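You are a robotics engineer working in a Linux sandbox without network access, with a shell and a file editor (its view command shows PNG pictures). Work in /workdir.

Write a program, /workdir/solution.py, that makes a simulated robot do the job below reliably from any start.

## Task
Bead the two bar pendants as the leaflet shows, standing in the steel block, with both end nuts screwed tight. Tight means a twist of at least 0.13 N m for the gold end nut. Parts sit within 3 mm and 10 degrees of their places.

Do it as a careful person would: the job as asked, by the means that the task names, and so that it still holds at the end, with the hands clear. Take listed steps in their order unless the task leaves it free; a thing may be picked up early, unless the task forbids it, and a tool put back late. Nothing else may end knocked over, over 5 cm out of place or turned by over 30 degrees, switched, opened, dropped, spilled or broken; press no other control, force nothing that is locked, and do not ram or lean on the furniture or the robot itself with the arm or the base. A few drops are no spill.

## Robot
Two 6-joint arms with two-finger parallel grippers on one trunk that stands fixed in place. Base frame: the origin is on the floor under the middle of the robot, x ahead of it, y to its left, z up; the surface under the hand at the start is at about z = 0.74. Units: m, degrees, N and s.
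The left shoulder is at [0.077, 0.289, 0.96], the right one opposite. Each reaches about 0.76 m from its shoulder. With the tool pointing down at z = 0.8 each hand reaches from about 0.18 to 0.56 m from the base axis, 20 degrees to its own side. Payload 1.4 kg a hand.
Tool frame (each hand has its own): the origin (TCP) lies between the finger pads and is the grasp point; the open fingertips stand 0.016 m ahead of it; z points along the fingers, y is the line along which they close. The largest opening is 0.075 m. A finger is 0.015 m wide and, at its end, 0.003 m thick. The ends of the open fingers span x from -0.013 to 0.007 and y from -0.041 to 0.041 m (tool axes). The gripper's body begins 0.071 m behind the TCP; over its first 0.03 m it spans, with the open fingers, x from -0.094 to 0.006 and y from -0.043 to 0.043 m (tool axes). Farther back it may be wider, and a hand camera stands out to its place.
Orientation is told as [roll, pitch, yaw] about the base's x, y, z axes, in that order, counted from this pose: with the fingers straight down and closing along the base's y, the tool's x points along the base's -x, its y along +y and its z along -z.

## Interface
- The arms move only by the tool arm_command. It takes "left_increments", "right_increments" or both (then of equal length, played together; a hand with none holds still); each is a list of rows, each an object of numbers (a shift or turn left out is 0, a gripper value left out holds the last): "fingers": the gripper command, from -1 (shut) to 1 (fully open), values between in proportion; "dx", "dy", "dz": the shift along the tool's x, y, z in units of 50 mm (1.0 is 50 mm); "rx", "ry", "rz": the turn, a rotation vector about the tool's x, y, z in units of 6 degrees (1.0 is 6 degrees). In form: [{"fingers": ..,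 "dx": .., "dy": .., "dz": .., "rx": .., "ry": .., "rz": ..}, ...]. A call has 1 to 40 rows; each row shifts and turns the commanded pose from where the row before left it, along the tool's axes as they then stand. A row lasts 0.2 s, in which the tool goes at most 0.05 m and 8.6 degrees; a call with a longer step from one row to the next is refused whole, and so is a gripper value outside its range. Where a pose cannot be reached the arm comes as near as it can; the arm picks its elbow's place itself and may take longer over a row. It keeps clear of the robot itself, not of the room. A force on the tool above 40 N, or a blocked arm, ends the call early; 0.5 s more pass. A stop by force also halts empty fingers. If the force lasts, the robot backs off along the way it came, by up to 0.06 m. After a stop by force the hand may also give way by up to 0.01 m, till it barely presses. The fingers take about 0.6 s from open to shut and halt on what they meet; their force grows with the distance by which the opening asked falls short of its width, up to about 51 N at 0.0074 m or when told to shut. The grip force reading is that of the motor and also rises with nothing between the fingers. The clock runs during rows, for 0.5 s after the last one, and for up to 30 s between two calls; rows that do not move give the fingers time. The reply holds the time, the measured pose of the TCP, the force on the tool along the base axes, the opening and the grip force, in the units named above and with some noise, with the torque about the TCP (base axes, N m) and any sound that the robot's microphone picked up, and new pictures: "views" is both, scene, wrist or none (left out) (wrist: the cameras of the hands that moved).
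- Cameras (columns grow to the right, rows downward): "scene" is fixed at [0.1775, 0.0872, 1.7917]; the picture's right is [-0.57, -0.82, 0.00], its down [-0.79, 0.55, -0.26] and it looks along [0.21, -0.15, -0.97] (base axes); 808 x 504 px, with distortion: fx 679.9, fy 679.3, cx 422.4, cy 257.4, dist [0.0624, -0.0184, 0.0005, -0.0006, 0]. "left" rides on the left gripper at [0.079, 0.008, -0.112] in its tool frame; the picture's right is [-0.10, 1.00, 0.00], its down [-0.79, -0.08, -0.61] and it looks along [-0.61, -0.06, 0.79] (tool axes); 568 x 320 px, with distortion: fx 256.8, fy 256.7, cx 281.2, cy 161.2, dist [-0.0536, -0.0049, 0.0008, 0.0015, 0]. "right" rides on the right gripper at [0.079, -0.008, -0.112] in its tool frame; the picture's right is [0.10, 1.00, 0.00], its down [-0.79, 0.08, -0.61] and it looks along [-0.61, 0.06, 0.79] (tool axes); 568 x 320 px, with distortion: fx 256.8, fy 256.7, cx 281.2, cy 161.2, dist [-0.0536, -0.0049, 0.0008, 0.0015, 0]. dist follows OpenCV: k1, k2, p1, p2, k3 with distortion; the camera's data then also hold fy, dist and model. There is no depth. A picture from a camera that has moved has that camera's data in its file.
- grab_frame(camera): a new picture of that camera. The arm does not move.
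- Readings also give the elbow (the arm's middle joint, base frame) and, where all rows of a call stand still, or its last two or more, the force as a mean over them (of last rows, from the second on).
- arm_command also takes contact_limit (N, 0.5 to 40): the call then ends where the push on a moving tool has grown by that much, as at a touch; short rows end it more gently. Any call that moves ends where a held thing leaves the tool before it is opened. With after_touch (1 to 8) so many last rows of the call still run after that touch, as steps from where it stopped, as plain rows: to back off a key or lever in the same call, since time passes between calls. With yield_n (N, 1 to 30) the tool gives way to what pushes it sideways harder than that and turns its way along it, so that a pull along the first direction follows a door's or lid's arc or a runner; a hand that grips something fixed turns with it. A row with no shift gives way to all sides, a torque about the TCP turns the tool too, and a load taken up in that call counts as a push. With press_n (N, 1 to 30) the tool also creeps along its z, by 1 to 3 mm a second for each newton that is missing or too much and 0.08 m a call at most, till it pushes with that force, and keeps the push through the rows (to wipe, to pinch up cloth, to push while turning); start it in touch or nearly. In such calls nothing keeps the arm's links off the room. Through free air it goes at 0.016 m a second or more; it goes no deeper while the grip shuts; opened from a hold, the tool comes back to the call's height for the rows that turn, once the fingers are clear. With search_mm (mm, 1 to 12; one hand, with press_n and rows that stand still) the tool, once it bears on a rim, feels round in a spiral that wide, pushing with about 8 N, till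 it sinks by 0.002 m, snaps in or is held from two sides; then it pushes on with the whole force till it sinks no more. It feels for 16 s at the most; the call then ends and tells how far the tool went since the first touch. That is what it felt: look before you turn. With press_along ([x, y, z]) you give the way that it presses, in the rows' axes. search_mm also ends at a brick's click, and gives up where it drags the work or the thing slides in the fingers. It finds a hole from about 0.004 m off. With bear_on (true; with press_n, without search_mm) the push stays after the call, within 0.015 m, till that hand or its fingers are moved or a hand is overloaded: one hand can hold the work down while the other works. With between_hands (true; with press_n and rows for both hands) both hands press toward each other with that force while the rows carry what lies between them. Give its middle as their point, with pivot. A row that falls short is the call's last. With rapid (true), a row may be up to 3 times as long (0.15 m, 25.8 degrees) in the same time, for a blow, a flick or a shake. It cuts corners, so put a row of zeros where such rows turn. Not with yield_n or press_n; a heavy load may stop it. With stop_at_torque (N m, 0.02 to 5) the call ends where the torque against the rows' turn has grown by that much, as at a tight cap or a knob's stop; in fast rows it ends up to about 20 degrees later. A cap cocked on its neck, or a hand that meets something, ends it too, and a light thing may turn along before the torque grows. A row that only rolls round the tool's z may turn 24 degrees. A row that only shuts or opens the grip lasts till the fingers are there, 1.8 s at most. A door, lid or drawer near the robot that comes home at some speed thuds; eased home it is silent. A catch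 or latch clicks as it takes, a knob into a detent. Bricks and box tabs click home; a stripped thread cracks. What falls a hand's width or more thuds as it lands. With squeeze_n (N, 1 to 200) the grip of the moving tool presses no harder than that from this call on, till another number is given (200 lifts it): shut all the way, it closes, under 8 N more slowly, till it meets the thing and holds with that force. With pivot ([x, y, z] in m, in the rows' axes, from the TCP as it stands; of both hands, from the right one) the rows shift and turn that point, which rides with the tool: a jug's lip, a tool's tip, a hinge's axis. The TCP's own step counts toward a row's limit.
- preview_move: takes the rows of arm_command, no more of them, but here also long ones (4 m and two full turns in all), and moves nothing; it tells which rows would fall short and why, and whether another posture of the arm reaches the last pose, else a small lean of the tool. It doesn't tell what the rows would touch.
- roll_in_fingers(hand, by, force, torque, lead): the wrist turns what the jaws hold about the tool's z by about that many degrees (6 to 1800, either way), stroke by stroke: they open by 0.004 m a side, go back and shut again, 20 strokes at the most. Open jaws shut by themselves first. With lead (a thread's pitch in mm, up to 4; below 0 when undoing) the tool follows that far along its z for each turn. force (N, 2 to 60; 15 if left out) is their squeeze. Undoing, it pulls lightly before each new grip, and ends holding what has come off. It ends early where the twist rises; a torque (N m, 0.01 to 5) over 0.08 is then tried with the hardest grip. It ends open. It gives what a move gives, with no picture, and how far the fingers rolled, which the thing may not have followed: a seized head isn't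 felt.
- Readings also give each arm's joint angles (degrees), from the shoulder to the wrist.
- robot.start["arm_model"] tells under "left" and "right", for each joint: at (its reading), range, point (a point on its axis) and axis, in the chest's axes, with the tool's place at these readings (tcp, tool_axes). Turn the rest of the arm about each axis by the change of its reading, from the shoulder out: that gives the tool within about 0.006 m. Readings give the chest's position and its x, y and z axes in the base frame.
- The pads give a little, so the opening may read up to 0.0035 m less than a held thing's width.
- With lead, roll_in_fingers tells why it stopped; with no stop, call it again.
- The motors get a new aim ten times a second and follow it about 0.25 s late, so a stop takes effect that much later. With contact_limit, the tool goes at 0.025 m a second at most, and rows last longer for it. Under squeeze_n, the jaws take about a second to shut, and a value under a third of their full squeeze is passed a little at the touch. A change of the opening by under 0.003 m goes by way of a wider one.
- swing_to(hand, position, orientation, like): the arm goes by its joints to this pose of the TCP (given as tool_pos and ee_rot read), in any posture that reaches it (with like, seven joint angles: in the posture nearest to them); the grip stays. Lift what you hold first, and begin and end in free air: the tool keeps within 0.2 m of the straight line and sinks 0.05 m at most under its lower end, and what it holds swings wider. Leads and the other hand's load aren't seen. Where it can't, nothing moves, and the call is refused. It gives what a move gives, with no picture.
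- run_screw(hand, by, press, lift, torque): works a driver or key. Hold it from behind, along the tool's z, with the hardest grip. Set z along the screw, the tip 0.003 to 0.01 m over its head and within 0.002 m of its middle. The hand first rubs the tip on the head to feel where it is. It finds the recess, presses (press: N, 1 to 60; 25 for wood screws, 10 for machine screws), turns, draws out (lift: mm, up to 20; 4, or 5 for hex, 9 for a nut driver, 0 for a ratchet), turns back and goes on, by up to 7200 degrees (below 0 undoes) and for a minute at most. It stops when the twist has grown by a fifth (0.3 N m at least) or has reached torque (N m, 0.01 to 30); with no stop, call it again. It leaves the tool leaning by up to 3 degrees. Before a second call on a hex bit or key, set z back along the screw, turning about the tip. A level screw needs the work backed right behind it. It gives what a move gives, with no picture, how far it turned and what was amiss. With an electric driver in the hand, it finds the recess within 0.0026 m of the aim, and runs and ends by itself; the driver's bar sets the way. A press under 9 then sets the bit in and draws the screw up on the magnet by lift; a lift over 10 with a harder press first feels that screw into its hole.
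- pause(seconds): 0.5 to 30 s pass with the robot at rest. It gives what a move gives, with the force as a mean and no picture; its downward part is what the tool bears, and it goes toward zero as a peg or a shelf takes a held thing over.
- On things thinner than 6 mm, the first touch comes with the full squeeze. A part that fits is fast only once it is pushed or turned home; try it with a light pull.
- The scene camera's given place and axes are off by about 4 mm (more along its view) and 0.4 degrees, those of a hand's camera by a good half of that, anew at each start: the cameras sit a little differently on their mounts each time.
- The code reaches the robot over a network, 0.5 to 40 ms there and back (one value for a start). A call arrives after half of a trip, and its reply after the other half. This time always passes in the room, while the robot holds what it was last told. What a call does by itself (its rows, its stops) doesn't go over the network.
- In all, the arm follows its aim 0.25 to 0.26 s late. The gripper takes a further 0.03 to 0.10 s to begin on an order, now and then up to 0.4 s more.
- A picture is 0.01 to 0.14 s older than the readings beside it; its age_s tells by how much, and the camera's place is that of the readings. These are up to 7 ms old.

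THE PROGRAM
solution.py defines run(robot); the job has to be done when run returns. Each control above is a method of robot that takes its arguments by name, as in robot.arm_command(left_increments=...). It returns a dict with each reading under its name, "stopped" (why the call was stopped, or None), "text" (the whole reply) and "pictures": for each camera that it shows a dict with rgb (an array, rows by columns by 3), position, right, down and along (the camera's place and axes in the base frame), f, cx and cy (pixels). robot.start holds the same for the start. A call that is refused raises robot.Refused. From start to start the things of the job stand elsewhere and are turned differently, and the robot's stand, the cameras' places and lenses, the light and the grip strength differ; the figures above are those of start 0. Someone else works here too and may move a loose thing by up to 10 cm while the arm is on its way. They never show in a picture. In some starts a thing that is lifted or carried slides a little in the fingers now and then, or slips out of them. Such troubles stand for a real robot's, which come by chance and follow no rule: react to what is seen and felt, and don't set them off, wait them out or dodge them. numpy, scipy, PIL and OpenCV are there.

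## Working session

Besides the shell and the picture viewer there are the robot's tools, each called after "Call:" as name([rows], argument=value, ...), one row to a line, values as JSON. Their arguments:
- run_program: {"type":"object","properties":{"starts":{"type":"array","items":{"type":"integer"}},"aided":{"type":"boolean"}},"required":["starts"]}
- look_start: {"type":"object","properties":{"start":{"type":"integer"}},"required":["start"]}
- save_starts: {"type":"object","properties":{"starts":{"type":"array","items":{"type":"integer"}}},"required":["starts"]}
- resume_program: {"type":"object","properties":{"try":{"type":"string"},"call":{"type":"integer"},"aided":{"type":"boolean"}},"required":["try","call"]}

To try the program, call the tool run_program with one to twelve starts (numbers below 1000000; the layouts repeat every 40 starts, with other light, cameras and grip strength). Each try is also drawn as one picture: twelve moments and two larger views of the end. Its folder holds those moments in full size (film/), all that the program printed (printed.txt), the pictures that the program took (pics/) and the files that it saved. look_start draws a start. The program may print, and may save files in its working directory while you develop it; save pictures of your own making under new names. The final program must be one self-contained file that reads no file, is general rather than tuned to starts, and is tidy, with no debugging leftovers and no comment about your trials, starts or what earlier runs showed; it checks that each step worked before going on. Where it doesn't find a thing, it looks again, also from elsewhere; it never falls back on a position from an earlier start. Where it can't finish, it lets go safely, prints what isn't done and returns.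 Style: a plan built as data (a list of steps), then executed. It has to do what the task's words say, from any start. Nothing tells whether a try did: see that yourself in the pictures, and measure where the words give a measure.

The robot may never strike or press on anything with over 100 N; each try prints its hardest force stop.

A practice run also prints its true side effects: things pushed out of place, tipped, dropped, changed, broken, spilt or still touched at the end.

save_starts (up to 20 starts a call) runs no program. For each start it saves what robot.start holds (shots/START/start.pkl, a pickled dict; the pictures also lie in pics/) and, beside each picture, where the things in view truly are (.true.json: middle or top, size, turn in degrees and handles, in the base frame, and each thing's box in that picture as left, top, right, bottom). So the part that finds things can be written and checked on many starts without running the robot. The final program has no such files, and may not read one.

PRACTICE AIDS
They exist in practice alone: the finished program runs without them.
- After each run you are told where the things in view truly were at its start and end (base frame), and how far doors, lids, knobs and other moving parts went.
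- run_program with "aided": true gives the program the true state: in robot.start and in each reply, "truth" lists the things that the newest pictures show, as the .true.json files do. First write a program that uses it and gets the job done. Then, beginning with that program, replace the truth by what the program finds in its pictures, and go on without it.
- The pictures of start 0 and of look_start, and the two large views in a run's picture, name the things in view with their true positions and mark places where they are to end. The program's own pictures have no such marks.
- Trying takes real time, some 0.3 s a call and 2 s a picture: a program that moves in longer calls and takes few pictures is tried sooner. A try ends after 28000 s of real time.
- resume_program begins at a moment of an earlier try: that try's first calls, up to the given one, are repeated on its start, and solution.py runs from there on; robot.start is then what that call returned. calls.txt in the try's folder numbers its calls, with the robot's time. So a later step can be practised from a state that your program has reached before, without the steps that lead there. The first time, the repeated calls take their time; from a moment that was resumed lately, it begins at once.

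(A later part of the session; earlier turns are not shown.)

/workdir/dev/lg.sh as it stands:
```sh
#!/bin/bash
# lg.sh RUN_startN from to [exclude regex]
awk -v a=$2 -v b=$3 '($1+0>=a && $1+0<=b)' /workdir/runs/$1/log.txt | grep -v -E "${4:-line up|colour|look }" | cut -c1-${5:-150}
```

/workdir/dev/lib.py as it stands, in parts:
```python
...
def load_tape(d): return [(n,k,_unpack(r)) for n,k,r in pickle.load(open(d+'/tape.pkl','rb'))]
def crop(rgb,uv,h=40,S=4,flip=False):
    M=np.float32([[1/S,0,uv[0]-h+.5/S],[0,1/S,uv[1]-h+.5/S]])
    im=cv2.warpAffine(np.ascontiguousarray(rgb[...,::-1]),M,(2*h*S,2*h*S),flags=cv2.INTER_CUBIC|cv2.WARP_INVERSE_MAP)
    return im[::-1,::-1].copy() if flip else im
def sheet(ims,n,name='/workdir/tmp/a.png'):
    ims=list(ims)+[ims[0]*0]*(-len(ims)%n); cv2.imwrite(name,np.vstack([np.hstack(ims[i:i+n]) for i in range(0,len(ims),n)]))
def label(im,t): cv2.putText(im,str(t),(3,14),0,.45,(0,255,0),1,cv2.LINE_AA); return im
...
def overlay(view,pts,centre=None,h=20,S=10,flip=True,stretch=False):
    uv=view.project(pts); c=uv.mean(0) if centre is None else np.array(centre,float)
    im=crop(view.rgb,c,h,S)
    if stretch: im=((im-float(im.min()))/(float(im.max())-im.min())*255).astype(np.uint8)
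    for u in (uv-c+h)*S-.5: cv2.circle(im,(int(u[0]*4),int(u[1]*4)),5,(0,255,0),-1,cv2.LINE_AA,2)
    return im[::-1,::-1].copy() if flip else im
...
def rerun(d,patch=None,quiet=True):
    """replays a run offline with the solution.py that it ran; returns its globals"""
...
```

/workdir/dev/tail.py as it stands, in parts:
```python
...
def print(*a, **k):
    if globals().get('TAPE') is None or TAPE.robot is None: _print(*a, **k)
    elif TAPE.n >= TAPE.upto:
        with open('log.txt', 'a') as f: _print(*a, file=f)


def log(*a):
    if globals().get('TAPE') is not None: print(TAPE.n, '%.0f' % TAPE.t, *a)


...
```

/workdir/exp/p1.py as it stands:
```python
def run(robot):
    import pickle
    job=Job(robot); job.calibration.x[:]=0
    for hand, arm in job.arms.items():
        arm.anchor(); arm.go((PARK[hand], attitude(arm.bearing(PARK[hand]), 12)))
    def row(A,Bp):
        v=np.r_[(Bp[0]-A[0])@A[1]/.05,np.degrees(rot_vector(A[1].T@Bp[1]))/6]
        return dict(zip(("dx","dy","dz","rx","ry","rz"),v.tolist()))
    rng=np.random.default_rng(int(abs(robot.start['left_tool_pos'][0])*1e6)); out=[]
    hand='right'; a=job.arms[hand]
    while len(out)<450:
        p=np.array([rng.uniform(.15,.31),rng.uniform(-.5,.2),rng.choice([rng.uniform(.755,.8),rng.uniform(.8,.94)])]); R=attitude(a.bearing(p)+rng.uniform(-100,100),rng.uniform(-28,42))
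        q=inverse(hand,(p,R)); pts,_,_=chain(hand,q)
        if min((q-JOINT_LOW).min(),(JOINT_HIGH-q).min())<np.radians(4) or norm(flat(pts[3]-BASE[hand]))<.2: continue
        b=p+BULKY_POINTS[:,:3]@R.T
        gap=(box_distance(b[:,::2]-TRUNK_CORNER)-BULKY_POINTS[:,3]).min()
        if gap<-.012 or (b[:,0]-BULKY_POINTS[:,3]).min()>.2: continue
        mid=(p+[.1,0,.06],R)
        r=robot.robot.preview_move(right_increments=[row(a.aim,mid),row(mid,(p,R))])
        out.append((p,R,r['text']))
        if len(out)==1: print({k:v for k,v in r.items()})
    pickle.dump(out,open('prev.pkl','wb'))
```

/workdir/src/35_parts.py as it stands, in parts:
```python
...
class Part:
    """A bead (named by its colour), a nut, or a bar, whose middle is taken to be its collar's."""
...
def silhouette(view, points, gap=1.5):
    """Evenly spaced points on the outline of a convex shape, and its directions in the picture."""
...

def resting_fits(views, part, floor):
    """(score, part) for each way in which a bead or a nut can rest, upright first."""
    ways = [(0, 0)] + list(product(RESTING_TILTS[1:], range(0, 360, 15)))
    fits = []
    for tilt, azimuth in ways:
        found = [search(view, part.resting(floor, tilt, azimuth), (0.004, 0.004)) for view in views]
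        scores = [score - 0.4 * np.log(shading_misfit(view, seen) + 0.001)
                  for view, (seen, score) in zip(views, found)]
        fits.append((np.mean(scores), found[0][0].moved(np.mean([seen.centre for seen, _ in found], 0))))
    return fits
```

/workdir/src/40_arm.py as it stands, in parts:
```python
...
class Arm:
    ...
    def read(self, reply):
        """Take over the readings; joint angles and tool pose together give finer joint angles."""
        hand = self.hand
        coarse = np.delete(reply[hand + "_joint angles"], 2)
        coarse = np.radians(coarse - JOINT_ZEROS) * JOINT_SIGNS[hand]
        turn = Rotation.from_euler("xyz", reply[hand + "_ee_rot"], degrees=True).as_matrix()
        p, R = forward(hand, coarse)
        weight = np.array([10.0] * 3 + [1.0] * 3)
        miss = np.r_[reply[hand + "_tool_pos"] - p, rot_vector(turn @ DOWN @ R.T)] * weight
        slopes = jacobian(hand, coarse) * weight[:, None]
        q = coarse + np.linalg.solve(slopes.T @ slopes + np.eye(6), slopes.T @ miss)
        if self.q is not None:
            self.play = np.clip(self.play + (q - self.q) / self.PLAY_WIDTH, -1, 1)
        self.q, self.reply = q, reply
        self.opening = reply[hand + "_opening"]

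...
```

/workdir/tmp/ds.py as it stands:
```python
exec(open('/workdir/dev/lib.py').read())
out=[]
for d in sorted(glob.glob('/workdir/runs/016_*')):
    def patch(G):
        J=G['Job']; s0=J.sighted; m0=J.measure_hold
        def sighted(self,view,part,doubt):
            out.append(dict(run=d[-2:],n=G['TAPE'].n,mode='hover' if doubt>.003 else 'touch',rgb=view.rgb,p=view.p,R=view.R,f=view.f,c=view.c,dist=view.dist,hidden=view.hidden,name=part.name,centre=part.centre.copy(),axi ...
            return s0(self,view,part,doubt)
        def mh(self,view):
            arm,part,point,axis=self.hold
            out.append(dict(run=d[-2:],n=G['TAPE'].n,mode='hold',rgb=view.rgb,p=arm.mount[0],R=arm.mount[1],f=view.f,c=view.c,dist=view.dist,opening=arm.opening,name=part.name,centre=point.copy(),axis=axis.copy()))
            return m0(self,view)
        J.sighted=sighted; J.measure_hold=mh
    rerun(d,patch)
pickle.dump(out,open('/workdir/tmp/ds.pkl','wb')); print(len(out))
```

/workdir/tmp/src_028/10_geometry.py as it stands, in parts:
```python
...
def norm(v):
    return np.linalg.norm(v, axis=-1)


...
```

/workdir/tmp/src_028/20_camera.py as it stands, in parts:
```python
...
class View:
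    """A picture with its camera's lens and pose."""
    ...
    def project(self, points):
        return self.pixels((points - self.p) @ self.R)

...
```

```bash
cd /workdir && cat tmp/plan_all.txt | cut -c1-220; cat dev/lib.py dev/tail.py
```

```text
0 wh:r28 Tl19/27 Tr19/27 1s
1 re:r25 gr:l25 bl:l25 Tr17/27 Tr24/15 3s
2 re:l-15>-15,l21 ye:l-7>-7,l21 wh:l25 bl:l-7>-7,l21 nu:l12 Tl24/15 Tr24/15 51s
3 ba:r25 bl:l25 ye:r33>33,r25 nu:r25 Tl24/15 Tl17/27 14s
4 wh:l-7>-7,l21 bl:l25 ye:r17 bl:r-7>-7,r21 nu:r28 Tr24/15 Tr24/15 43s
5 gr:l25 Tr24/15 Tr24/15 2s
6 wh:l25 bl:l25 ye:r33>33,r21 wh:r25 Tr22/15 Tr24/15 10s
7 bl129:r12>-28(169),r21 Tr24/15 Tr24/15 6s
8 gr:l25 bl:l25 ye:l25 wh:r33>33,r21 Tr17/27 Tr24/15 9s
9 wh:l25 Tr24/15 Tr24/15 3s
10 wh:l25 bl:l21>21,r21 bl:l25 ye:r25 Tr22/15 Tr24/15 35s
11 gr:l25 bl:l25 ye:r12 Tr24/15 nu129:r17>-22(90),r21>21(90),r21>21(90),r21>21(90),r21>21(90),r21>21(90),r21>21(90),LOOP Tr24/15 79s
12 Tl24/15 Tl24/15 1s
13 bl:l45>45,r21 bl:l21>21,r21 ye:l21>21,r21 bl:l33>33,r21 Tr24/15 Tr24/15 95s
14 wh90:l-28>45(163),l21 bl:l-7>-7,l21 Tr24/15 Tr24/15 36s
15 gr:l25 bl:l28 ye:l25 Tr17/27 nu90:r17e>12(90),l45>-28(17),r21 Tr24/15 27s
16 re:r-22>-22,r21 bl:r25 bl:r45>42(3),r21 ye:r17 bl:r-15>-15,l25 nu:r25 Tr24/15 nu90:r21e>12(90),r38>-28(24),r21 Tr24/15 47s
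17 re:l12 gr:l25 wh:l28 Tr24/15 Tr24/15 3s
18 gr:r25 bl:l25 bl:l42>42,l25 wh:r17 bl:l25 Tr17/27 Tr24/15 10s
19 gr:l21>21,r21 wh:r28 bl:r25 wh:r33>33,r21 Tr22/15 Tr24/15 51s
20 bl:l-15>-15,l21 ye:l-7>-7,l21 wh90:l42>-28(20),l21 Tl24/15 nu129:r6>42(93),r21>21(90),r-22>42(26),r21 Tr24/15 75s
21 bl:l17 Tl24/15 Tr24/15 1s
22 Tr24/15 Tr24/15 2s
23 wh:l25 bl:r25 bl:l25 ye:l21>21,r21 Tr24/15 Tr24/15 45s
24 wh:r12 bl:l-15>-15,l21 wh:l25 Tl24/15 Tr24/15 23s
25 wh:r28 bl:l25 bl:l25 Tl24/15 nu90:r21e>12(90),r38>-28(24),r21 Tr24/15 26s
26 Tl24/15 Tr24/15 2s
27 bl129:l-0>-28(157),r21 bl90:r-0e>12(90),r45>-28(163),r17 Tr24/15 Tr24/15 22s
28 gr90:r45>-28(17),r21 wh:l25 Tl19/27 Tr19/27 15s
29 re:l25 gr:r25 ye:r17 Tr24/15 Tr24/15 4s
30 bl:l-7>-7,l21 ye:r28 Tr24/15 Tr24/15 19s
31 re:r25 gr:l17 nu90:r21e>12(90),r38>-28(24),r21 Tl24/15 Tl24/15 24s
32 wh:l25 bl:r28 bl:r25 bl:r17 Tr22/15 Tr24/15 9s
33 gr:r25 Tr24/15 Tr24/15 3s
34 gr:l-7>-7,l21 Tr24/15 Tr24/15 27s
35 bl:l-7>-7,l21 ye:l28 Tl24/15 Tr24/15 15s
36 wh:l25 Tl24/15 Tr24/15 14s
37 Tr24/15 nu129:r21>-15(93),r21>21(90),r21>21(90),r21>21(90),r21>21(90),r21>21(90),r21>21(90),LOOP Tr24/15 80s
38 re:r25 wh:l-7>-7,l21 bl:r25 Tr24/15 Tr24/15 18s
39 Tl24/15 Tr24/15 1s
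import sys,glob,pickle
sys.path.insert(0,'/workdir/dev')
for _f in sorted(glob.glob('/workdir/src/*.py')): exec(compile(open(_f).read(),_f,'exec'))
_main=globals().get('run')
exec(open('/workdir/dev/tail.py').read())
run=_main
def last_run(start=None): return sorted(glob.glob('/workdir/runs/*_start%s'%('*' if start is None else start)))[-1]
def load_tape(d): return [(n,k,_unpack(r)) for n,k,r in pickle.load(open(d+'/tape.pkl','rb'))]
def crop(rgb,uv,h=40,S=4,flip=False):
    M=np.float32([[1/S,0,uv[0]-h+.5/S],[0,1/S,uv[1]-h+.5/S]])
    im=cv2.warpAffine(np.ascontiguousarray(rgb[...,::-1]),M,(2*h*S,2*h*S),flags=cv2.INTER_CUBIC|cv2.WARP_INVERSE_MAP)
    return im[::-1,::-1].copy() if flip else im
def sheet(ims,n,name='/workdir/tmp/a.png'):
    ims=list(ims)+[ims[0]*0]*(-len(ims)%n); cv2.imwrite(name,np.vstack([np.hstack(ims[i:i+n]) for i in range(0,len(ims),n)]))
def label(im,t): cv2.putText(im,str(t),(3,14),0,.45,(0,255,0),1,cv2.LINE_AA); return im
def scatter(x,y,cols=None,size=420,title=''):
    x=np.array(x,float);y=np.array(y,float); im=np.full((size,size,3),255,np.uint8)
    def sc(v): lo,hi=v.min(),v.max(); hi+=1e-9; return lo,hi,40+(v-lo)/(hi-lo)*(size-55)
    a,b,u=sc(x); c,d,w=sc(y)
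    for t in np.linspace(0,1,5):
        k=int(40+t*(size-55)); cv2.line(im,(k,0),(k,size),(225,)*3); cv2.line(im,(0,size-k),(size,size-k),(225,)*3)
        cv2.putText(im,'%.3g'%(a+t*(b-a)),(k-18,size-8),0,.35,(0,0,0)); cv2.putText(im,'%.3g'%(c+t*(d-c)),(0,size-k),0,.35,(0,0,0))
    for i in range(len(x)): cv2.circle(im,(int(u[i]),size-int(w[i])),3,(0,0,0) if cols is None else tuple(int(t) for t in cols[i]),-1)
    cv2.putText(im,title,(50,12),0,.45,(0,0,0)); return im
def overlay(view,pts,centre=None,h=20,S=10,flip=True,stretch=False):
    uv=view.project(pts); c=uv.mean(0) if centre is None else np.array(centre,float)
    im=crop(view.rgb,c,h,S)
    if stretch: im=((im-float(im.min()))/(float(im.max())-im.min())*255).astype(np.uint8)
    for u in (uv-c+h)*S-.5: cv2.circle(im,(int(u[0]*4),int(u[1]*4)),5,(0,255,0),-1,cv2.LINE_AA,2)
    return im[::-1,::-1].copy() if flip else im
def replay(exp,tape,upto=None):
    """runs an experiment file on a tape, offline"""
    global TAPE
    TAPE=Tape(None,tape+'/tape.pkl',upto); exec(open(exp).read(),globals())
    try: run(TAPE)
    except ReplayEnd as e: _print(e)
def rerun(d,patch=None,quiet=True):
    """replays a run offline with the solution.py that it ran; returns its globals"""
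    s=open(d+'/solution.py').read(); G={'__name__':'x'}; exec(compile(s,'old','exec'),G)
    if quiet: G['print']=lambda *a,**k:None
    if patch: patch(G)
    G['TAPE']=G['Tape'](None,d+'/tape.pkl')
    try: G['MAIN'](G['TAPE'])
    except BaseException as e: _print('  end:',repr(e)[:100])
    return G


# ================================================================ development harness
import pickle as _pickle, os as _os, traceback as _tb
np.set_printoptions(precision=2, suppress=True, linewidth=190)


def _pack(r):
    r = dict(r)
    if r.get('pictures'):
        r['pictures'] = {k: dict(v, rgb=cv2.imencode('.png', v['rgb'])[1]) for k, v in r['pictures'].items()}
    return r


def _unpack(r):
    r = dict(r)
    if r.get('pictures'):
        r['pictures'] = {k: dict(v, rgb=cv2.imdecode(v['rgb'], 1)) for k, v in r['pictures'].items()}
    return r


class ReplayEnd(BaseException):
    pass


class Tape:
    """Records calls; replays the first `upto` calls of an old tape before going live."""
    def __init__(s, robot, old=None, upto=None):
        s.robot = robot; s.old = _pickle.load(open(old, 'rb')) if old else None
        s.upto = (len(s.old) - 1 if upto is None else upto) if old else 0
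        s.Refused = robot.Refused if robot else type('Refused', (Exception,), {})
        s.start = _unpack(s.old[0][2]) if old else robot.start
        s.log = [('start', {}, _pack(s.start))]; s.truth = s.start.get('truth'); s.pics = 0; s.t = 0; s.seen = {}

    @property
    def n(s): return len(s.log) - 1

    def __getattr__(s, name):
        def call(**kw):
            i = len(s.log)
            if i <= s.upto:
                if s.old[i][0] != name: raise ReplayEnd(f'diverged at {i}: {name} for {s.old[i][0]}')
                s.log.append(s.old[i]); r = _unpack(s.old[i][2])
            elif s.robot is None: raise ReplayEnd('end of tape')
            else:
                r = getattr(s.robot, name)(**kw); s.log.append((name, kw, _pack(r)))
            if r.get('truth'): s.truth = r['truth']
            s.t = r.get('t', s.t)
            if r.get('stopped'): print('!!!! stopped', i, r['stopped'])
            s.pics += len(r.get('pictures') or {})
            return r
        return call


_print = print


def print(*a, **k):
    if globals().get('TAPE') is None or TAPE.robot is None: _print(*a, **k)
    elif TAPE.n >= TAPE.upto:
        with open('log.txt', 'a') as f: _print(*a, file=f)


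def log(*a):
    if globals().get('TAPE') is not None: print(TAPE.n, '%.0f' % TAPE.t, *a)


def run(robot):
    global TAPE
    TAPE = Tape(robot, *RESUME)
    try:
        MAIN(TAPE)
    except Exception:
        print(_tb.format_exc()); _print(_tb.format_exc()[-300:])
    finally:
        _pickle.dump(TAPE.log, open('tape.pkl', 'wb'))
        _print('calls', TAPE.n, 'pictures', TAPE.pics)
```

```bash
cd /workdir && grep -n -E "grip |put down|inspected|=====.*nut|^[a-z]" runs/029_start140/log.txt | sed -n '/cap nut/,$p' | head -50 | cut -c1-170; echo; grep -n -E "grip |put down|inspected|=====.*nut|^[a-z]" runs/029_start171/log.txt | sed -n '/cap nut/,$p' | head -40 | cut -c1-170
```

```text
410:291 626 ===== cap nut left 0
411:291 626 grip nut [476.23 -98.22 758.  ] left [-30.  21.] [ 1.    0.   10.93] True
421:303 655 inspected nut 3 2.09 1.74 0 [0. 0. 1.]
422:303 655 grip nut [475.65 -95.21 758.  ] right [30. 21.] [ 1.    0.   10.93] True
448:320 686 ===== tighten nut left 0
470:384 885 ===== cap nut right 0
471:384 885 grip nut [ 416.73 -275.22  748.  ] right [-75.  21.] [ 1.    0.   10.93] True
481:390 912 inspected nut 3 1.8 2.37 129 [-0.   -0.78 -0.63]
482:390 912 grip nut [ 415.51 -278.94  747.44] right [90. 17.] [ 0.82  0.   11.37] False
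495:397 938 put down [ 366.23 -228.22  757.92] [ 13. -22.] 90
498:401 948 grip nut [ 358.57 -229.64  756.48] right [13. 21.] [ 1.    0.   12.55] False
508:405 977 inspected nut 3 1.82 2.1 90 [-0.97 -0.26  0.  ]
509:405 977 grip nut [ 358.13 -229.16  756.49] right [15. 21.] [ 1.    0.   12.54] False
522:412 1005 put down [ 366.23 -228.22  756.51] [13. 21.] 90
525:416 1013 grip nut [ 357.24 -230.25  756.48] right [13. 21.] [ 1.    0.   12.55] False
535:420 1042 inspected nut 3 1.8 2.07 90 [-0.97 -0.26  0.  ]
536:420 1042 grip nut [ 355.21 -230.45  756.49] right [15. 21.] [ 1.    0.   12.54] False
549:427 1068 put down [ 366.23 -228.22  756.53] [13. 21.] 90
552:431 1076 grip nut [ 357.61 -231.22  756.48] right [13. 21.] [ 1.    0.   12.55] False
562:435 1105 inspected nut 3 1.85 2.1 90 [-0.97 -0.26  0.  ]
563:435 1105 grip nut [ 356.06 -232.23  756.49] right [15. 21.] [ 1.    0.   12.54] False
576:442 1132 put down [ 366.23 -228.22  756.5 ] [13. 21.] 90
579:446 1139 grip nut [ 357.58 -230.45  756.48] right [13. 21.] [ 1.    0.   12.55] False
589:450 1167 inspected nut 3 1.85 2.12 90 [-0.97 -0.26  0.  ]
590:450 1167 grip nut [ 356.26 -231.55  756.49] right [15. 21.] [ 1.    0.   12.54] False
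603:457 1194 put down [ 366.23 -228.22  756.51] [13. 21.] 90
606:cap nut (right): the nut part could not be brought into reach
607:461 1202 ===== cap nut right 1
622:478 1243 grip nut [ 354.73 -232.22  758.  ] right [15. 21.] [ 1.    0.   10.93] True
632:484 1274 inspected nut 3 1.87 2.11 90 [-0.97 -0.26  0.  ]
633:484 1274 grip nut [ 354.13 -231.79  756.49] right [15. 21.] [ 1.    0.   12.54] False
648:493 1302 put down [ 366.23 -228.22  756.51] [13. 21.] 90
651:497 1309 grip nut [ 357.9  -230.93  756.48] right [13. 21.] [ 1.    0.   12.55] False
661:501 1335 inspected nut 3 1.83 2.08 90 [-0.97 -0.26  0.  ]
662:501 1335 grip nut [ 355.87 -231.31  756.49] right [15. 21.] [ 1.    0.   12.54] False
675:508 1360 put down [ 366.23 -228.22  756.5 ] [13. 21.] 90
678:512 1367 grip nut [ 355.81 -230.72  756.48] right [13. 21.] [ 1.    0.   12.55] False
688:516 1393 inspected nut 3 1.9 2.13 90 [-0.97 -0.26  0.  ]
689:516 1393 grip nut [ 354.41 -230.73  756.49] right [15. 21.] [ 1.    0.   12.54] False
702:523 1418 put down [ 366.23 -228.22  756.5 ] [13. 21.] 90
705:527 1424 grip nut [ 356.68 -230.67  756.48] right [13. 21.] [ 1.    0.   12.55] False
715:531 1454 inspected nut 3 1.87 2.15 90 [-0.97 -0.26  0.  ]
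716:531 1454 grip nut [ 354.81 -231.14  756.49] right [15. 21.] [ 1.    0.   12.54] False
729:538 1481 put down [ 366.23 -228.22  756.52] [13. 21.] 90
732:542 1488 grip nut [ 357.18 -229.77  756.48] right [13. 21.] [ 1.    0.   12.55] False
742:546 1520 inspected nut 3 1.83 2.11 90 [-0.97 -0.26  0.  ]
743:546 1520 grip nut [ 355.6  -229.99  756.49] right [15. 21.] [ 1.    0.   12.54] False
756:553 1547 put down [ 366.23 -228.22  756.49] [13. 21.] 90
759:cap nut (right): the nut part could not be brought into reach
760:557 1554 ===== cap nut right 2

302:271 482 ===== cap nut left 0
303:271 482 grip nut [ 399.7  -210.81  758.  ] right [16. 21.] [ 1.    0.   10.93] True
313:275 501 inspected nut 3 2.2 1.81 0 [0. 0. 1.]
314:275 501 grip nut [ 399.88 -210.13  758.  ] right [16. 21.] [ 1.    0.   10.93] True
338:290 528 ===== tighten nut left 0
362:351 721 ===== cap nut right 0
363:351 721 grip nut [ 409.47 -430.15  748.  ] right [-59.  21.] [ 1.    0.   10.93] True
373:355 740 inspected nut 3 1.93 2.43 129 [-0.   -0.78 -0.63]
374:355 740 grip nut [ 408.56 -430.01  747.44] right [90. 17.] [ 0.82  0.   11.37] False
388:363 764 put down [ 388.2  -268.13  758.08] [  6. -22.] 90
391:367 774 grip nut [ 377.8  -270.9   756.49] right [ 6. 21.] [ 1.    0.   12.54] False
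401:371 800 inspected nut 3 1.98 2.24 129 [ 0.75  0.2  -0.63]
402:371 800 grip nut [ 379.6  -269.92  757.43] right [15.  6.] [ 0.29  0.   10.65] False
416:378 819 put down [ 388.2  -268.13  756.52] [66. 45.] 90
419:382 828 grip nut [ 378.1  -263.65  756.49] right [-24.  21.] [ 1.    0.   12.54] False
429:386 854 inspected nut 3 2.03 2.44 129 [-0.55 -0.55 -0.63]
430:386 854 grip nut [ 376.2  -273.56  757.44] right [45. 17.] [ 0.82  0.   11.37] False
443:393 872 put down [ 388.2  -268.13  757.4 ] [  6. -22.] 90
446:397 880 grip nut [ 380.65 -268.78  756.49] right [ 6. 21.] [ 1.    0.   12.54] False
456:401 910 inspected nut 3 1.94 2.24 129 [ 0.75  0.2  -0.63]
457:401 910 grip nut [ 382.44 -268.32  757.43] right [15.  6.] [ 0.29  0.   10.65] False
478:414 937 put down [ 388.2  -268.13  759.88] [66. 45.] 90
481:418 946 grip nut [ 378.53 -267.82  756.49] right [-24.  21.] [ 1.    0.   12.54] False
491:422 976 inspected nut 3 2.08 2.5 129 [-0.39 -0.67 -0.63]
492:422 976 grip nut [ 377.29 -268.6   757.43] right [60. 17.] [ 0.82  0.   11.37] False
505:429 997 put down [ 388.2  -268.13  758.14] [  6. -22.] 90
508:cap nut (right): the nut part could not be brought into reach
509:433 1006 ===== cap nut right 1
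524:450 1048 grip nut [ 381.24 -268.84  758.  ] right [ 2. 21.] [ 1.    0.   10.93] True
534:456 1082 inspected nut 3 1.96 2.24 129 [ 0.75  0.2  -0.63]
535:456 1082 grip nut [ 382.64 -268.28  757.43] right [15.  6.] [ 0.29  0.   10.65] False
557:469 1110 put down [ 388.2  -268.13  756.5 ] [66. 45.] 90
560:473 1119 grip nut [ 382.47 -264.43  756.49] right [-24.  21.] [ 1.    0.   12.54] False
570:477 1148 inspected nut 3 1.76 2.12 90 [-0.5  -0.87  0.  ]
571:477 1148 grip nut [ 376.51 -259.67  756.49] right [60. 45.] [ 1.98  0.   12.54] False
584:484 1171 put down [ 387.47 -240.14  759.76] [ 10. -28.] 17
587:488 1181 grip nut [ 377.25 -242.79  758.  ] right [17. 21.] [ 1.    0.   10.93] True
597:492 1201 inspected nut 3 2.24 1.87 0 [0. 0. 1.]
598:492 1201 grip nut [ 379.8  -241.88  758.  ] right [16. 21.] [ 1.    0.   10.93] True
624:509 1229 ===== tighten nut right 0
```

```bash
cd /workdir && cat dev/strip.py; cat > tmp/q.py <<'E'
exec(open('/workdir/dev/lib.py').read())
T=load_tape('/workdir/runs/029_start171')
last=None
for i,(n,k,r) in enumerate(T):
    if i<350 or i>495: continue
    for t in r.get('truth') or []:
        if 'nut' in t['name'] and t['centre'][1]<-0.15:
            s=(round(t['tilt']),round(t['yaw']),tuple(np.round(np.array(t['centre'])*1e3).astype(int).tolist()))
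            if s!=last: print(i,s)
            last=s
E
python3 tmp/q.py
```

```text
"""strip.py run from [to] [h S n dy]: crops around the fingertips"""
import sys
exec(open('/workdir/dev/lib.py').read())
a=sys.argv[1:]; d=a[0] if '/' in a[0] else sorted(glob.glob('/workdir/runs/'+a[0]+'*'))[-1]
v=[int(x) for x in a[1:]]; v+= [0,9999,36,4,5,0][len(v):]
T=load_tape(d); ims=[]
for i,(n,k,r) in enumerate(T):
    if v[0]<=i<=v[1] and r.get('pictures'):
        for h,p in r['pictures'].items():
            if h=='scene': continue
            ims.append(label(crop(p['rgb'],(280,125-v[5]),v[2],v[3],True) if v[2] else np.ascontiguousarray(p['rgb'][::-1,::-1,::-1]),f'{i} {h[0]}'))
sheet(ims,v[4])
350 (129, 146, (413, -430, 747))
362 (129, 147, (414, -430, 747))
363 (129, 147, (413, -429, 765))
364 (90, 94, (396, -269, 771))
365 (87, 97, (386, -270, 757))
367 (90, 94, (386, -270, 756))
377 (91, 103, (386, -271, 756))
378 (91, 103, (385, -271, 776))
379 (130, 121, (392, -273, 769))
380 (130, 122, (383, -271, 757))
382 (130, 125, (385, -272, 757))
383 (129, 125, (385, -273, 757))
392 (129, 125, (385, -272, 757))
393 (129, 125, (384, -272, 777))
394 (90, 95, (397, -268, 769))
395 (88, 95, (389, -268, 758))
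397 (90, 95, (389, -268, 756))
413 (90, 104, (389, -268, 756))
414 (90, 104, (390, -268, 777))
415 (129, 145, (393, -269, 770))
416 (128, 145, (387, -268, 759))
417 (129, 145, (387, -268, 759))
418 (129, 145, (387, -268, 757))
428 (127, 141, (387, -268, 757))
429 (126, 141, (387, -268, 776))
430 (88, 96, (397, -268, 770))
431 (85, 96, (389, -268, 758))
433 (90, 95, (389, -268, 756))
468 (89, 103, (390, -267, 757))
469 (89, 103, (389, -268, 775))
470 (128, 146, (396, -269, 770))
471 (127, 146, (390, -268, 760))
473 (90, 154, (386, -259, 757))
483 (90, 148, (386, -259, 756))
484 (90, 148, (388, -260, 777))
485 (17, 173, (396, -240, 770))
486 (14, 174, (387, -242, 759))
488 (0, 174, (389, -241, 758))
```

```bash
cd /workdir && cat > tmp/q.py <<'E'
exec(open('/workdir/dev/lib.py').read())
out=[]
def patch(G):
    old=G['resting_fits']
    def rf(views,part,floor):
        f=old(views,part,floor)
        if len(views)>1:
            out.append((G['TAPE'].n,views,part.name,part.centre.copy(),part.axis.copy(),floor,[(s,p.centre,p.axis) for s,p in f]))
        return f
    G['resting_fits']=rf
import sys
res={}
for d in sys.argv[1:]:
    out=[]; rerun('/workdir/runs/'+d,patch)
    res[d]=[(n,[{k:v for k,v in vw.__dict__.items()} for vw in views],*rest) for n,views,*rest in out]
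    pickle.dump(res[d],open(f'/workdir/tmp/insp_{d}.pkl','wb'))
    print(d,len(out))
E
(timeout 570 python3 tmp/q.py 029_start171 &  timeout 570 python3 tmp/q.py 028_start131; wait)
```

```text
028_start131 0
029_start171 9
```

```bash
cd /workdir && cat > tmp/q2.py <<'E'
exec(open('/workdir/dev/lib.py').read())
D=pickle.load(open('/workdir/tmp/insp_029_start171.pkl','rb'))
def mk(d):
    v=View.__new__(View); v.__dict__.update(d); return v
ims=[]
for n,views,name,c,ax,floor,f in D:
    views=[mk(v) for v in views]
    top=sorted(f,key=lambda x:-x[0])
    b90=max((x for x in f if abs(x[2][2])<.1),key=lambda x:x[0]); b129=max((x for x in f if x[2][2]<-.1),key=lambda x:x[0])
    print(n,name,'up %.2f'%f[0][0],'90: %.2f'%b90[0],b90[2],'129: %.2f'%b129[0],b129[2], [np.round((v.p-c)*1e3).tolist() for v in views])
    if n in (371,386,401,477):
        for v in views:
            ims.append(label(crop(v.rgb,v.project(c),22,7,True),n))
        for b in (b90,b129):
            v=views[-1]; p=Part('nut',b[1],b[2]); line,_=silhouette(v,p.points)
            ims.append(overlay(v,line,v.project(c),22,7))
sheet(ims,5)
E
python3 tmp/q2.py
```

```text
275 nut up 2.20 90: 1.72 [0.5  0.87 0.  ] 129: 1.81 [-0.75 -0.2  -0.63] [[-38.0, 21.0, 182.0], [-26.0, -62.0, 175.0], [-41.0, -16.0, 184.0]]
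355 nut up 1.93 90: 1.95 [0. 1. 0.] 129: 2.43 [-0.   -0.78 -0.63] [[-20.0, 40.0, 184.0], [-35.0, -25.0, 183.0], [-42.0, 10.0, 185.0]]
371 nut up 1.98 90: 2.17 [-0.97 -0.26  0.  ] 129: 2.24 [ 0.75  0.2  -0.63] [[-35.0, 25.0, 183.0], [-23.0, -37.0, 182.0], [-43.0, -11.0, 183.0]]
386 nut up 2.03 90: 2.15 [0.71 0.71 0.  ] 129: 2.44 [-0.55 -0.55 -0.63] [[-36.0, 24.0, 183.0], [-21.0, -39.0, 185.0], [-43.0, -12.0, 182.0]]
401 nut up 1.94 90: 2.17 [-0.97 -0.26  0.  ] 129: 2.24 [ 0.75  0.2  -0.63] [[-35.0, 25.0, 181.0], [-21.0, -37.0, 182.0], [-43.0, -11.0, 184.0]]
422 nut up 2.08 90: 2.24 [0.5  0.87 0.  ] 129: 2.50 [-0.39 -0.67 -0.63] [[-34.0, 24.0, 182.0], [-20.0, -41.0, 183.0], [-40.0, -14.0, 183.0]]
456 nut up 1.96 90: 2.16 [-0.97 -0.26  0.  ] 129: 2.24 [ 0.75  0.2  -0.63] [[-35.0, 26.0, 184.0], [-22.0, -37.0, 184.0], [-42.0, -10.0, 183.0]]
477 nut up 1.76 90: 2.12 [-0.5  -0.87  0.  ] 129: 2.05 [ 0.39  0.67 -0.63] [[-36.0, 23.0, 184.0], [-21.0, -39.0, 182.0], [-43.0, -10.0, 184.0]]
492 nut up 2.24 90: 1.78 [0.5  0.87 0.  ] 129: 1.87 [-0.39 -0.67 -0.63] [[-37.0, 22.0, 182.0], [-30.0, -59.0, 172.0], [-42.0, -12.0, 182.0]]
```

View /workdir/tmp/a.png

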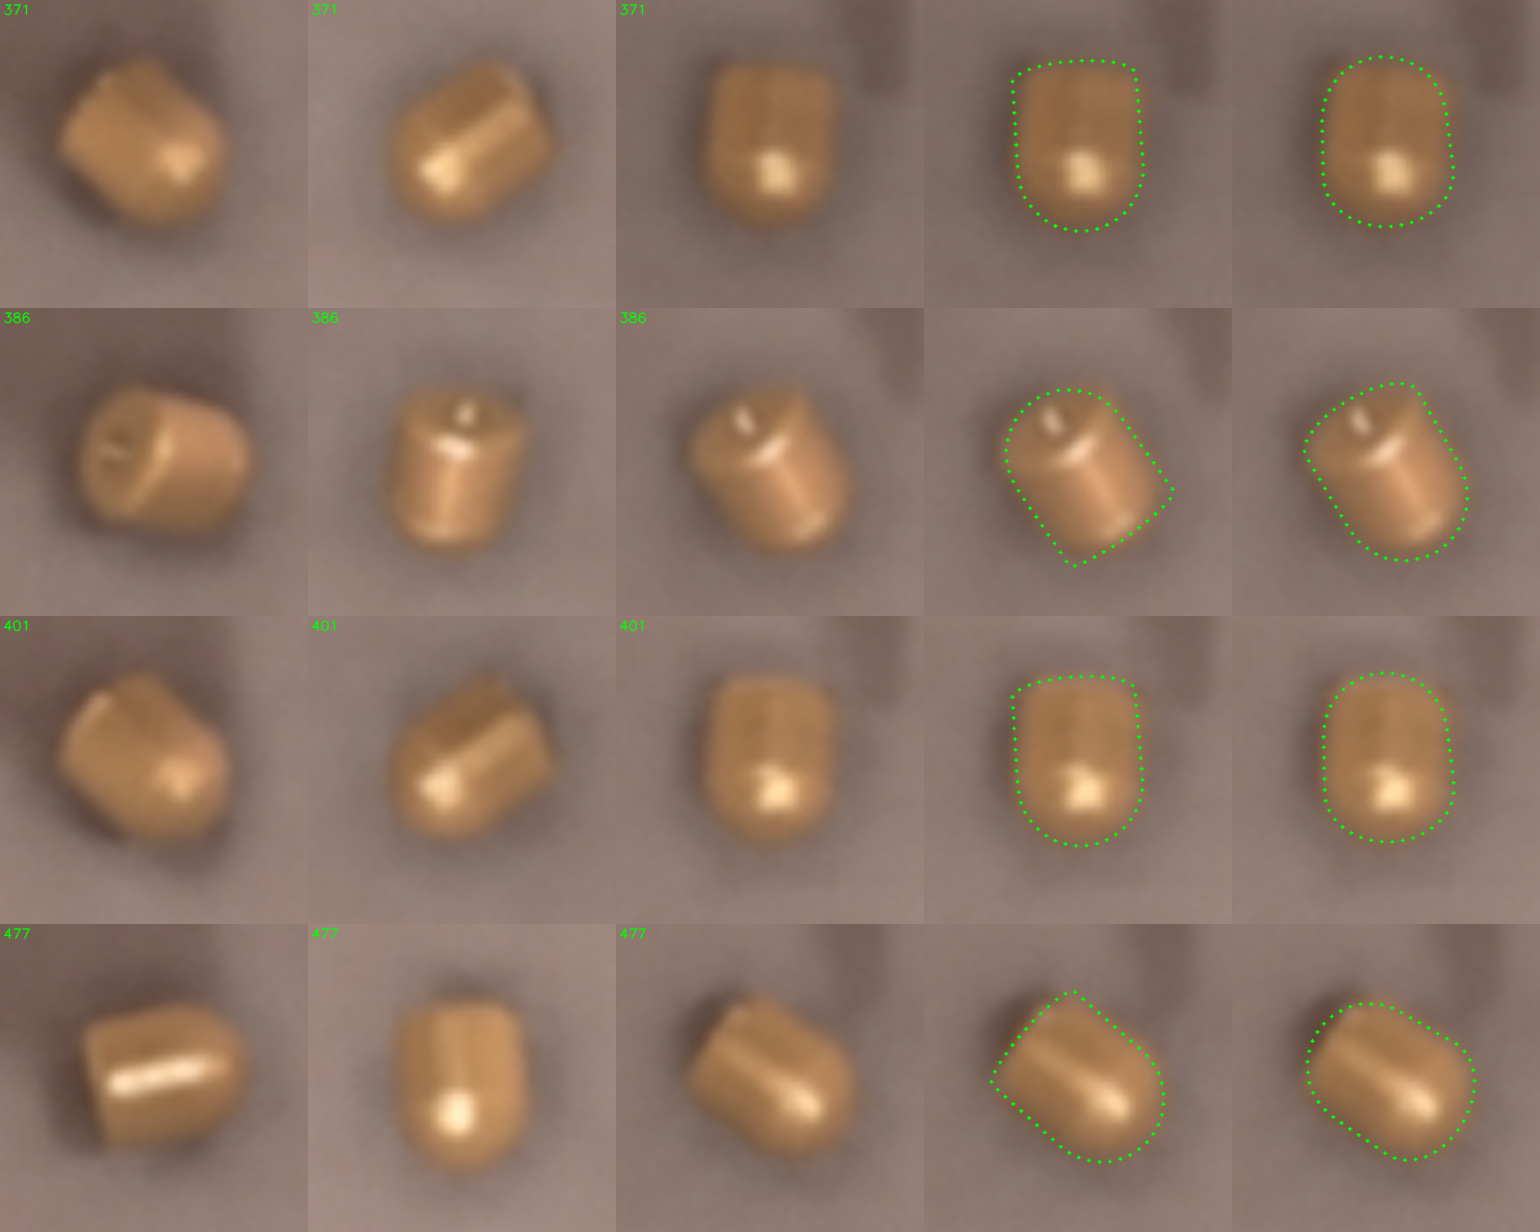

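```bash
cd /workdir && head -30 dev/poses.py dev/ds.py | cut -c1-200; ls -la tmp/*.pkl | head -30; for d in runs/02[6-9]_*; do n=$(grep -c "inspected" $d/log.txt); m=$(grep "inspected" $d/log.txt | awk '$8!=0' | wc -l); echo -n "${d#runs/}:$n/$m "; done
```

```text
==> dev/poses.py <==
"""independent true poses of the tool for each hand picture of a run -> poses.pkl"""
exec(open('/workdir/dev/lib.py').read())
def poses(d):
    out=[]; S={}
    def patch(G):
        J=G['Job']; gb=J.get_bearings; rd=G['Arm'].read
        def read(self,reply):
            rd(self,reply); S[self.hand]=self
            if self.hand in (reply.get('pictures') or {}): out.append(dict(n=G['TAPE'].n,hand=self.hand,q=self.q.copy(),play=self.play.copy(),pic=reply['pictures'][self.hand],opening=self.opening,forc
        G['Arm'].read=read
    G=rerun(d,patch); B=[t for n,k,r in G['TAPE'].log for t in r.get('truth') or [] if 'board' in t['name']][0]['centre']
    F=Fixtures([B[0],B[1],0]); last={}
    for o in out:
        m=S[o['hand']].mount; v=View(o.pop('pic')).at(*m); v.hidden=cover(v,hand_hulls(o['opening']),4)
        p,R=forward(o['hand'],o['q']); best=None
        for guess in (np.zeros(3),last.get(o['hand'])):
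            if guess is None: continue
            Rg=rot(guess)@R; w=v.at(p+Rg@m[0],Rg@m[1])
            try: turn=rough_turn(w,F,32)
            except Exception: continue
            w=w.nudged(np.r_[0,0,0,turn])
            dd,info,fits=fit_fixtures(w,F,np.diag([.012]*3+[.05]*3+[1e-5]*3)**2,(10,8,6,4,3,2,2),HANDS)
            if best is None or fits.sum()>best[2].sum(): best=(w.nudged(dd),info,fits)
        if best is None: o['ok']=False; continue
        w,info,fits=best; Rt=w.R@m[1].T; pt=w.p-Rt@m[0]
        o.update(cam=(w.p,w.R),info=info[:6,:6],true=(pt,Rt),read=(p,R),fits=(fits.sum(),len(fits)),ok=fits.mean()>.6 if len(fits) else False,mount=m)
        if o['ok']: last[o['hand']]=rot_vector(Rt@R.T)
    pickle.dump(out,open(d+'/poses.pkl','wb')); return out
if __name__=='__main__':
    np.set_printoptions(precision=1,linewidth=200,floatmode='fixed')

==> dev/ds.py <==
"""ds.py out pattern...: collects the pictures that sighted / measure_hold / rod_tip were given"""
exec(open('/workdir/dev/lib.py').read())
def mk(o):
    v=View(dict(rgb=o['rgb'],position=o['p'],right=o['R'][:,0],down=o['R'][:,1],along=o['R'][:,2],f=o['f'][0],fy=o['f'][1],cx=o['c'][0],cy=o['c'][1],dist=o['dist']))
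    v.hidden=o['hidden'] if 'hidden' in o else cover(v,hand_hulls(o['opening']),1); return v
def collect(pats):
  out=[]
  for d in sorted(sum((glob.glob('/workdir/runs/'+p+'*') for p in pats),[])):
    def patch(G):
        J=G['Job']; s0=J.sighted; m0=J.measure_hold; r0=J.rod_tip
        def rec(mode,view,**k): out.append(dict(dict(run=d.split('start')[-1],n=G['TAPE'].n,mode=mode,rgb=view.rgb,p=view.p,R=view.R,f=view.f,c=view.c,dist=view.dist),**k))
        def sighted(self,view,part,span,*a):
            rec('hover' if span>.006 else 'touch',view,hidden=view.hidden,name=part.name,centre=part.centre.copy(),axis=part.axis.copy()); return s0(self,view,part,span,*a)
        def mh(self,view):
            arm,part,point,axis=self.hold
            rec('hold',view,p=arm.mount[0],R=arm.mount[1],opening=arm.opening,name=part.name,centre=point.copy(),axis=axis.copy()); return m0(self,view)
        def rt(self,view,side):
            rec('rod',view,hidden=view.hidden,name='tip',centre=self.fixtures.slot(side)+.064*UP,axis=UP); return r0(self,view,side)
        J.sighted=sighted; J.measure_hold=mh; J.rod_tip=rt
    rerun(d,patch)
  return out
if __name__=='__main__' and len(sys.argv)>2:
    out=collect(sys.argv[2:]); pickle.dump(out,open('/workdir/tmp/'+sys.argv[1],'wb')); print(len(out))
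-rw-r--r-- 1 agent agent  19604035 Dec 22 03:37 tmp/cases.pkl
-rw-r--r-- 1 agent agent    105642 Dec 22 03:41 tmp/cases2.pkl
-rw-r--r-- 1 agent agent  67301996 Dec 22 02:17 tmp/ds.pkl
-rw-r--r-- 1 agent agent  42019640 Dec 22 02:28 tmp/ds2.pkl
-rw-r--r-- 1 agent agent         5 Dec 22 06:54 tmp/insp_028_start131.pkl
-rw-r--r-- 1 agent agent 235646690 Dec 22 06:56 tmp/insp_029_start171.pkl
-rw-r--r-- 1 agent agent    275216 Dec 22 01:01 tmp/lags.pkl
-rw-r--r-- 1 agent agent  33528058 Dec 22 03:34 tmp/rows.pkl
-rw-r--r-- 1 agent agent  16008998 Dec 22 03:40 tmp/stack.pkl
-rw-r--r-- 1 agent agent  43165894 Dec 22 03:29 tmp/sv.pkl
026_start100:0/0 026_start103:0/0 026_start105:0/0 026_start107:0/0 026_start108:0/0 026_start111:0/0 026_start117:0/0 026_start87:0/0 026_start91:0/0 026_start94:0/0 026_start95:0/0 026_start96:0/0 027_start87:0/0 027_start96:0/0 028_start121:0/0 028_start122:2/0 028_start124:0/0 028_start125:1/0 028_start127:0/0 028_start131:0/0 028_start133:0/0 028_start134:1/1 028_start136:0/0 028_start140:7/7 028_start145:5/5 028_start157:4/2 029_start121:2/0 029_start122:2/0 029_start124:1/0 029_start125:3/0 029_start133:3/0 029_start134:3/1 029_start136:0/0 029_start140:33/32 029_start145:4/2 029_start167:3/1 029_start171:9/7 029_start178:2/0 
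```

```bash
cd /workdir && rm tmp/insp_*.pkl; cat > dev/insp.py <<'E'
"""insp.py RUN_startN[:upto] ...: collects what resting_fits was given, with the truth"""
exec(open('/workdir/dev/lib.py').read())
class Enough(BaseException): pass
def mk(o):
    v=View(dict(rgb=o['rgb'],position=o['p'],right=o['R'][:,0],down=o['R'][:,1],along=o['R'][:,2],f=o['f'][0],fy=o['f'][1],cx=o['c'][0],cy=o['c'][1],dist=o['dist']))
    v.hidden=o['hidden']; v.grey=o['grey']; return v
if __name__=='__main__' and sys.argv[0].endswith('insp.py'):
  for d in sys.argv[1:]:
    d,_,upto=d.partition(':'); out=[]
    def patch(G):
        old=G['resting_fits']
        def rf(views,part,floor):
            T=G['TAPE']
            if upto and T.n>int(upto): raise Enough
            truth=[t for t in T.truth if ('nut' if part.name=='nut' else part.name) in t['name']]
            t=min(truth,key=lambda t:norm(np.array(t['centre'])-part.centre)) if truth else None
            out.append(dict(run=d,n=T.n,views=[{k:getattr(v,k) for k in 'rgb p R f c dist hidden grey'.split()} for v in views],name=part.name,centre=part.centre.copy(),axis=part.axis.copy(),floor=floor,truth=t))
            return old(views,part,floor)
        G['resting_fits']=rf
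    rerun('/workdir/runs/'+d,patch); pickle.dump(out,open(f'/workdir/tmp/insp_{d}.pkl','wb')); print(d,len(out))
E
(python3 dev/insp.py 029_start171 028_start140 028_start145 029_start122 029_start134 029_start167 029_start178 > tmp/i1.txt 2>&1 &) ; (python3 dev/insp.py 029_start140:470 028_start157 029_start145 029_start125 029_start133 029_start121 > tmp/i2.txt 2>&1 &) ; dev/lg.sh 029_start136 40 75 'line up|colour|look ' 220
```

```text
42 113 rod [-0.17 -0.39  0.  ] 0.57
42 113 ===== seat bar right 0
42 113 grip bar [ 368.8  -329.89  768.7 ] right [ 0. 21.] [ 1.   0.  13.6] True
43 118 sighted bar [ 0.37 -0.1   0.  ] 0.48 [ 369.16 -329.99  768.7 ]
48 124 touch 0.7
49 124 sighted bar [0.41 0.02 0.  ] 0.43 [ 369.57 -329.97  768.7 ]
49 124 off [1.99 0.03 0.25]
50 126 shut 13.2
51 128 hold [-0.7   0.12 15.25] [-0.23  0.12  0.09] 0.28
52 132 hold [-0.7  -0.13 15.25] [ 0.   -0.25 -0.  ] 0.28
56 137     down [-0.29 -0.07 -1.85] [ 0.04  0.64 -0.04  0.49 -0.09  0.07]
57 139 short ["right hand out of reach, approached as far as the arm can: row 4 (row 4: the arm would meet the robot's body; short by 0.009 m and 2.0 degrees)"]
58 139   slid [ 2.05  0.55 -2.01]
59 141   upright [ 0.8  -0.49 -8.14]
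60 142 seated [ 0.03 -0.6  -0.55]
63 146 rod [ 0.02 -0.37  0.  ] 0.5
63 146 ===== string red left 0
63 146 ===== string red left 1
```

```bash
cd /workdir && cat > tmp/q.py <<'E'
exec(open('/workdir/dev/lib.py').read())
import re
for d in sorted(glob.glob('/workdir/runs/02[6-9]*')):
    if ' short ' not in open(d+'/log.txt').read(): continue
    T=pickle.load(open(d+'/tape.pkl','rb'))
    for i,(n,k,r) in enumerate(T):
        if 'as far as' in r.get('text',''):
            h='left' if 'left_increments' in k else 'right'
            l=[x for x in r['text'].split('\n') if 'as far as' in x][0]
            print(d[-8:],i,h,r[h+'_tool_pos'],r[h+'_ee_rot'],r[h+'_joint angles'],r[h+'_opening'],l[l.index('can')+4:][:150])
            if '136' in d:
                for j in range(i-2,i+3): print('     ',j,T[j][2][h+'_tool_pos'],T[j][2][h+'_ee_rot'],T[j][2][h+'_joint angles'],T[j][2]['left_tool_pos'],T[j][2]['left_elbow'])
E
python3 tmp/q.py | cut -c1-260 | head -40
```

```text
start136 31 right [0.3184, -0.0512, 0.8078] [-8.2, -30.7, 2.5] [52.1, 24.1, 0.0, 118.4, 23.0, 118.5, 48.1] 0.0129  row 1 (row 1: the arm would meet the robot's body; short by 0.008 m and 2.0 degrees)
      29 [0.3206, -0.0502, 0.8136] [-7.4, -31.4, 1.9] [51.9, 23.1, 0.0, 118.4, 23.1, 118.6, 48.1] [0.2206, 0.427, 0.9752] [0.0063, 0.2607, 1.2104]
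      30 [0.3187, -0.0515, 0.8079] [-8.2, -30.8, 2.5] [52.0, 24.1, 0.0, 118.4, 23.0, 118.6, 48.1] [0.2206, 0.427, 0.9753] [0.0063, 0.2607, 1.2104]
      31 [0.3184, -0.0512, 0.8078] [-8.2, -30.7, 2.5] [52.1, 24.1, 0.0, 118.4, 23.0, 118.5, 48.1] [0.2206, 0.427, 0.9753] [0.0063, 0.2607, 1.2104]
      32 [0.3188, -0.0511, 0.8083] [-8.2, -30.9, 2.4] [52.1, 24.0, 0.0, 118.4, 23.1, 118.7, 48.2] [0.2206, 0.427, 0.9753] [0.0063, 0.2607, 1.2104]
      33 [0.3257, -0.0547, 0.8031] [3.3, -22.7, -1.7] [44.3, 22.3, 0.0, 121.0, 18.2, 103.7, 43.1] [0.2207, 0.4269, 0.9753] [0.0063, 0.2607, 1.2104]
start157 132 left [0.228, -0.231, 0.798] [0.2, -36.0, -104.1] [68.8, 53.7, 0.0, 72.0, 23.5, 70.3, -29.7] 0.0279  row 19 (row 19: the arm would meet the robot's body; short by 0.006 m and 0.0 degrees)
start136 57 right [0.3215, -0.1326, 0.8094] [13.3, -30.8, -5.4] [32.1, 5.5, 0.0, 147.0, -5.1, 97.0, 31.8] 0.0132  row 4 (row 4: the arm would meet the robot's body; short by 0.009 m and 2.0 degrees)
      55 [0.3235, -0.1291, 0.8161] [14.9, -31.7, -5.8] [32.1, 4.2, 0.0, 147.1, -5.4, 96.3, 31.8] [0.2614, 0.3643, 0.9722] [0.009, 0.2863, 1.215]
      56 [0.322, -0.1299, 0.8102] [14.3, -30.9, -5.6] [32.0, 5.5, 0.0, 147.2, -5.9, 96.2, 31.8] [0.2614, 0.3643, 0.9722] [0.009, 0.2863, 1.215]
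      57 [0.3215, -0.1326, 0.8094] [13.3, -30.8, -5.4] [32.1, 5.5, 0.0, 147.0, -5.1, 97.0, 31.8] [0.2614, 0.3643, 0.9722] [0.009, 0.2863, 1.215]
      58 [0.3229, -0.1319, 0.8102] [13.5, -31.1, -5.5] [32.1, 5.4, 0.0, 147.0, -5.4, 97.0, 31.8] [0.2614, 0.3643, 0.9722] [0.009, 0.2863, 1.215]
      59 [0.3258, -0.1268, 0.8017] [2.9, -22.4, -1.5] [34.2, 14.5, 0.0, 132.9, 12.5, 100.4, 33.3] [0.2613, 0.3644, 0.9722] [0.009, 0.2863, 1.215]
```

```bash
cd /workdir && grep -n "string red" runs/029_start121/log.txt; awk '/string red left 0/,/string red left 1/' runs/029_start121/log.txt | cut -c1-150 | head -70
```

```text
66:59 143 ===== string red left 0
104:string red (left): the red part is not in its place
105:104 202 ===== string red left 1
59 143 ===== string red left 0
59 143 grip red [624.48 -91.54 746.  ] right [15. 28.] [-1.19  0.   14.63] True
64 150 look r True 121/139
64 150 sighted red [-2.92 -1.84  0.  ] 0.91 [621.56 -93.38 746.  ]
64 150 colour red [ 0.46 -0.04 -0.33] 0.4
66 154     line up [-6.44 -1.39] [-0.06  1.24 -0.15 -0.99  0.14 -0.12]
68 156     line up [ 1.41 -0.51] [-0.04  0.08  0.16 -0.85 -0.38  0.01]
70 158     line up [-1.56  0.31] [-0.09  0.12 -0.36  0.46 -0.19  0.01]
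72 160     line up [1.95 0.16] [-0.02 -0.11  0.38 -0.39 -0.06 -0.01]
74 162     line up [-1.66  0.05] [-0.02  0.07  0.13  0.03 -0.04 -0.02]
78 167 touch 0.9
81 170 look r True 189/190
81 170 sighted red [2.42 0.66 0.  ] 0.93 [623.98 -92.72 746.  ]
81 170 off [-1.83 -0.83 -4.59]
82 172 shut 13.7
85 175 look r True 160/160
85 175 SLID 3.8730564893578925 0.55
85 175 hold [ 2.71 -0.15 17.09] [ 1.94 -0.06  3.36] 0.31
86 179 look r True 260/262
86 179 hold [ 2.82  0.1  17.03] [ 0.11  0.25 -0.06] 0.63
86 179 rod [ 0. -0.  0.] -0.0
86 179   over [-17.21   0.49  -3.7 ]
86 179     line up [-17.18  -0.35] [ 0.01  1.13 -1.99 -0.06  0.23  0.11]
87 180     line up [ 1.18 -0.3 ] [ 0.04 -0.01  0.51 -0.65  0.03  0.01]
88 181     line up [ 0.5  -0.37] [ 0.   -0.56 -0.02 -0.11 -0.03  0.09]
89 182     line up [-0.97 -0.32] [ 0.09 -0.12  0.06  0.07 -0.42 -0.09]
90 183     line up [ 0.74 -0.24] [ 0.02  0.    0.02 -0.25 -0.47  0.03]
91 184     line up [-0.82  0.2 ] [ 0.02  0.03 -0.02  0.26 -0.34  0.04]
92 185     line up [0.46 0.07] [-0.   -0.01 -0.   -0.31  0.29  0.  ]
93 186     down [ 0.06 -0.09 -3.07] [-0.02  0.89  0.05  0.02 -0.03 -0.08]
94 187     again [-1.93 -0.31 -9.2 ] [ 0.    0.82  0.01 -0.09  0.11  0.1 ]
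95 189 lowered [-0.54 -0.37 -0.04]
98 192 look r True 198/201
98 192 on bar red [-3.18 -2.61  0.  ] 0.33
101 197 look r True 184/186
101 197 on bar red [-0.36 -0.99  0.  ] 0.42
104 202 look r True 277/280
104 202 on bar red [-1.18 -0.27  0.  ] 0.42
string red (left): the red part is not in its place
104 202 ===== string red left 1
```

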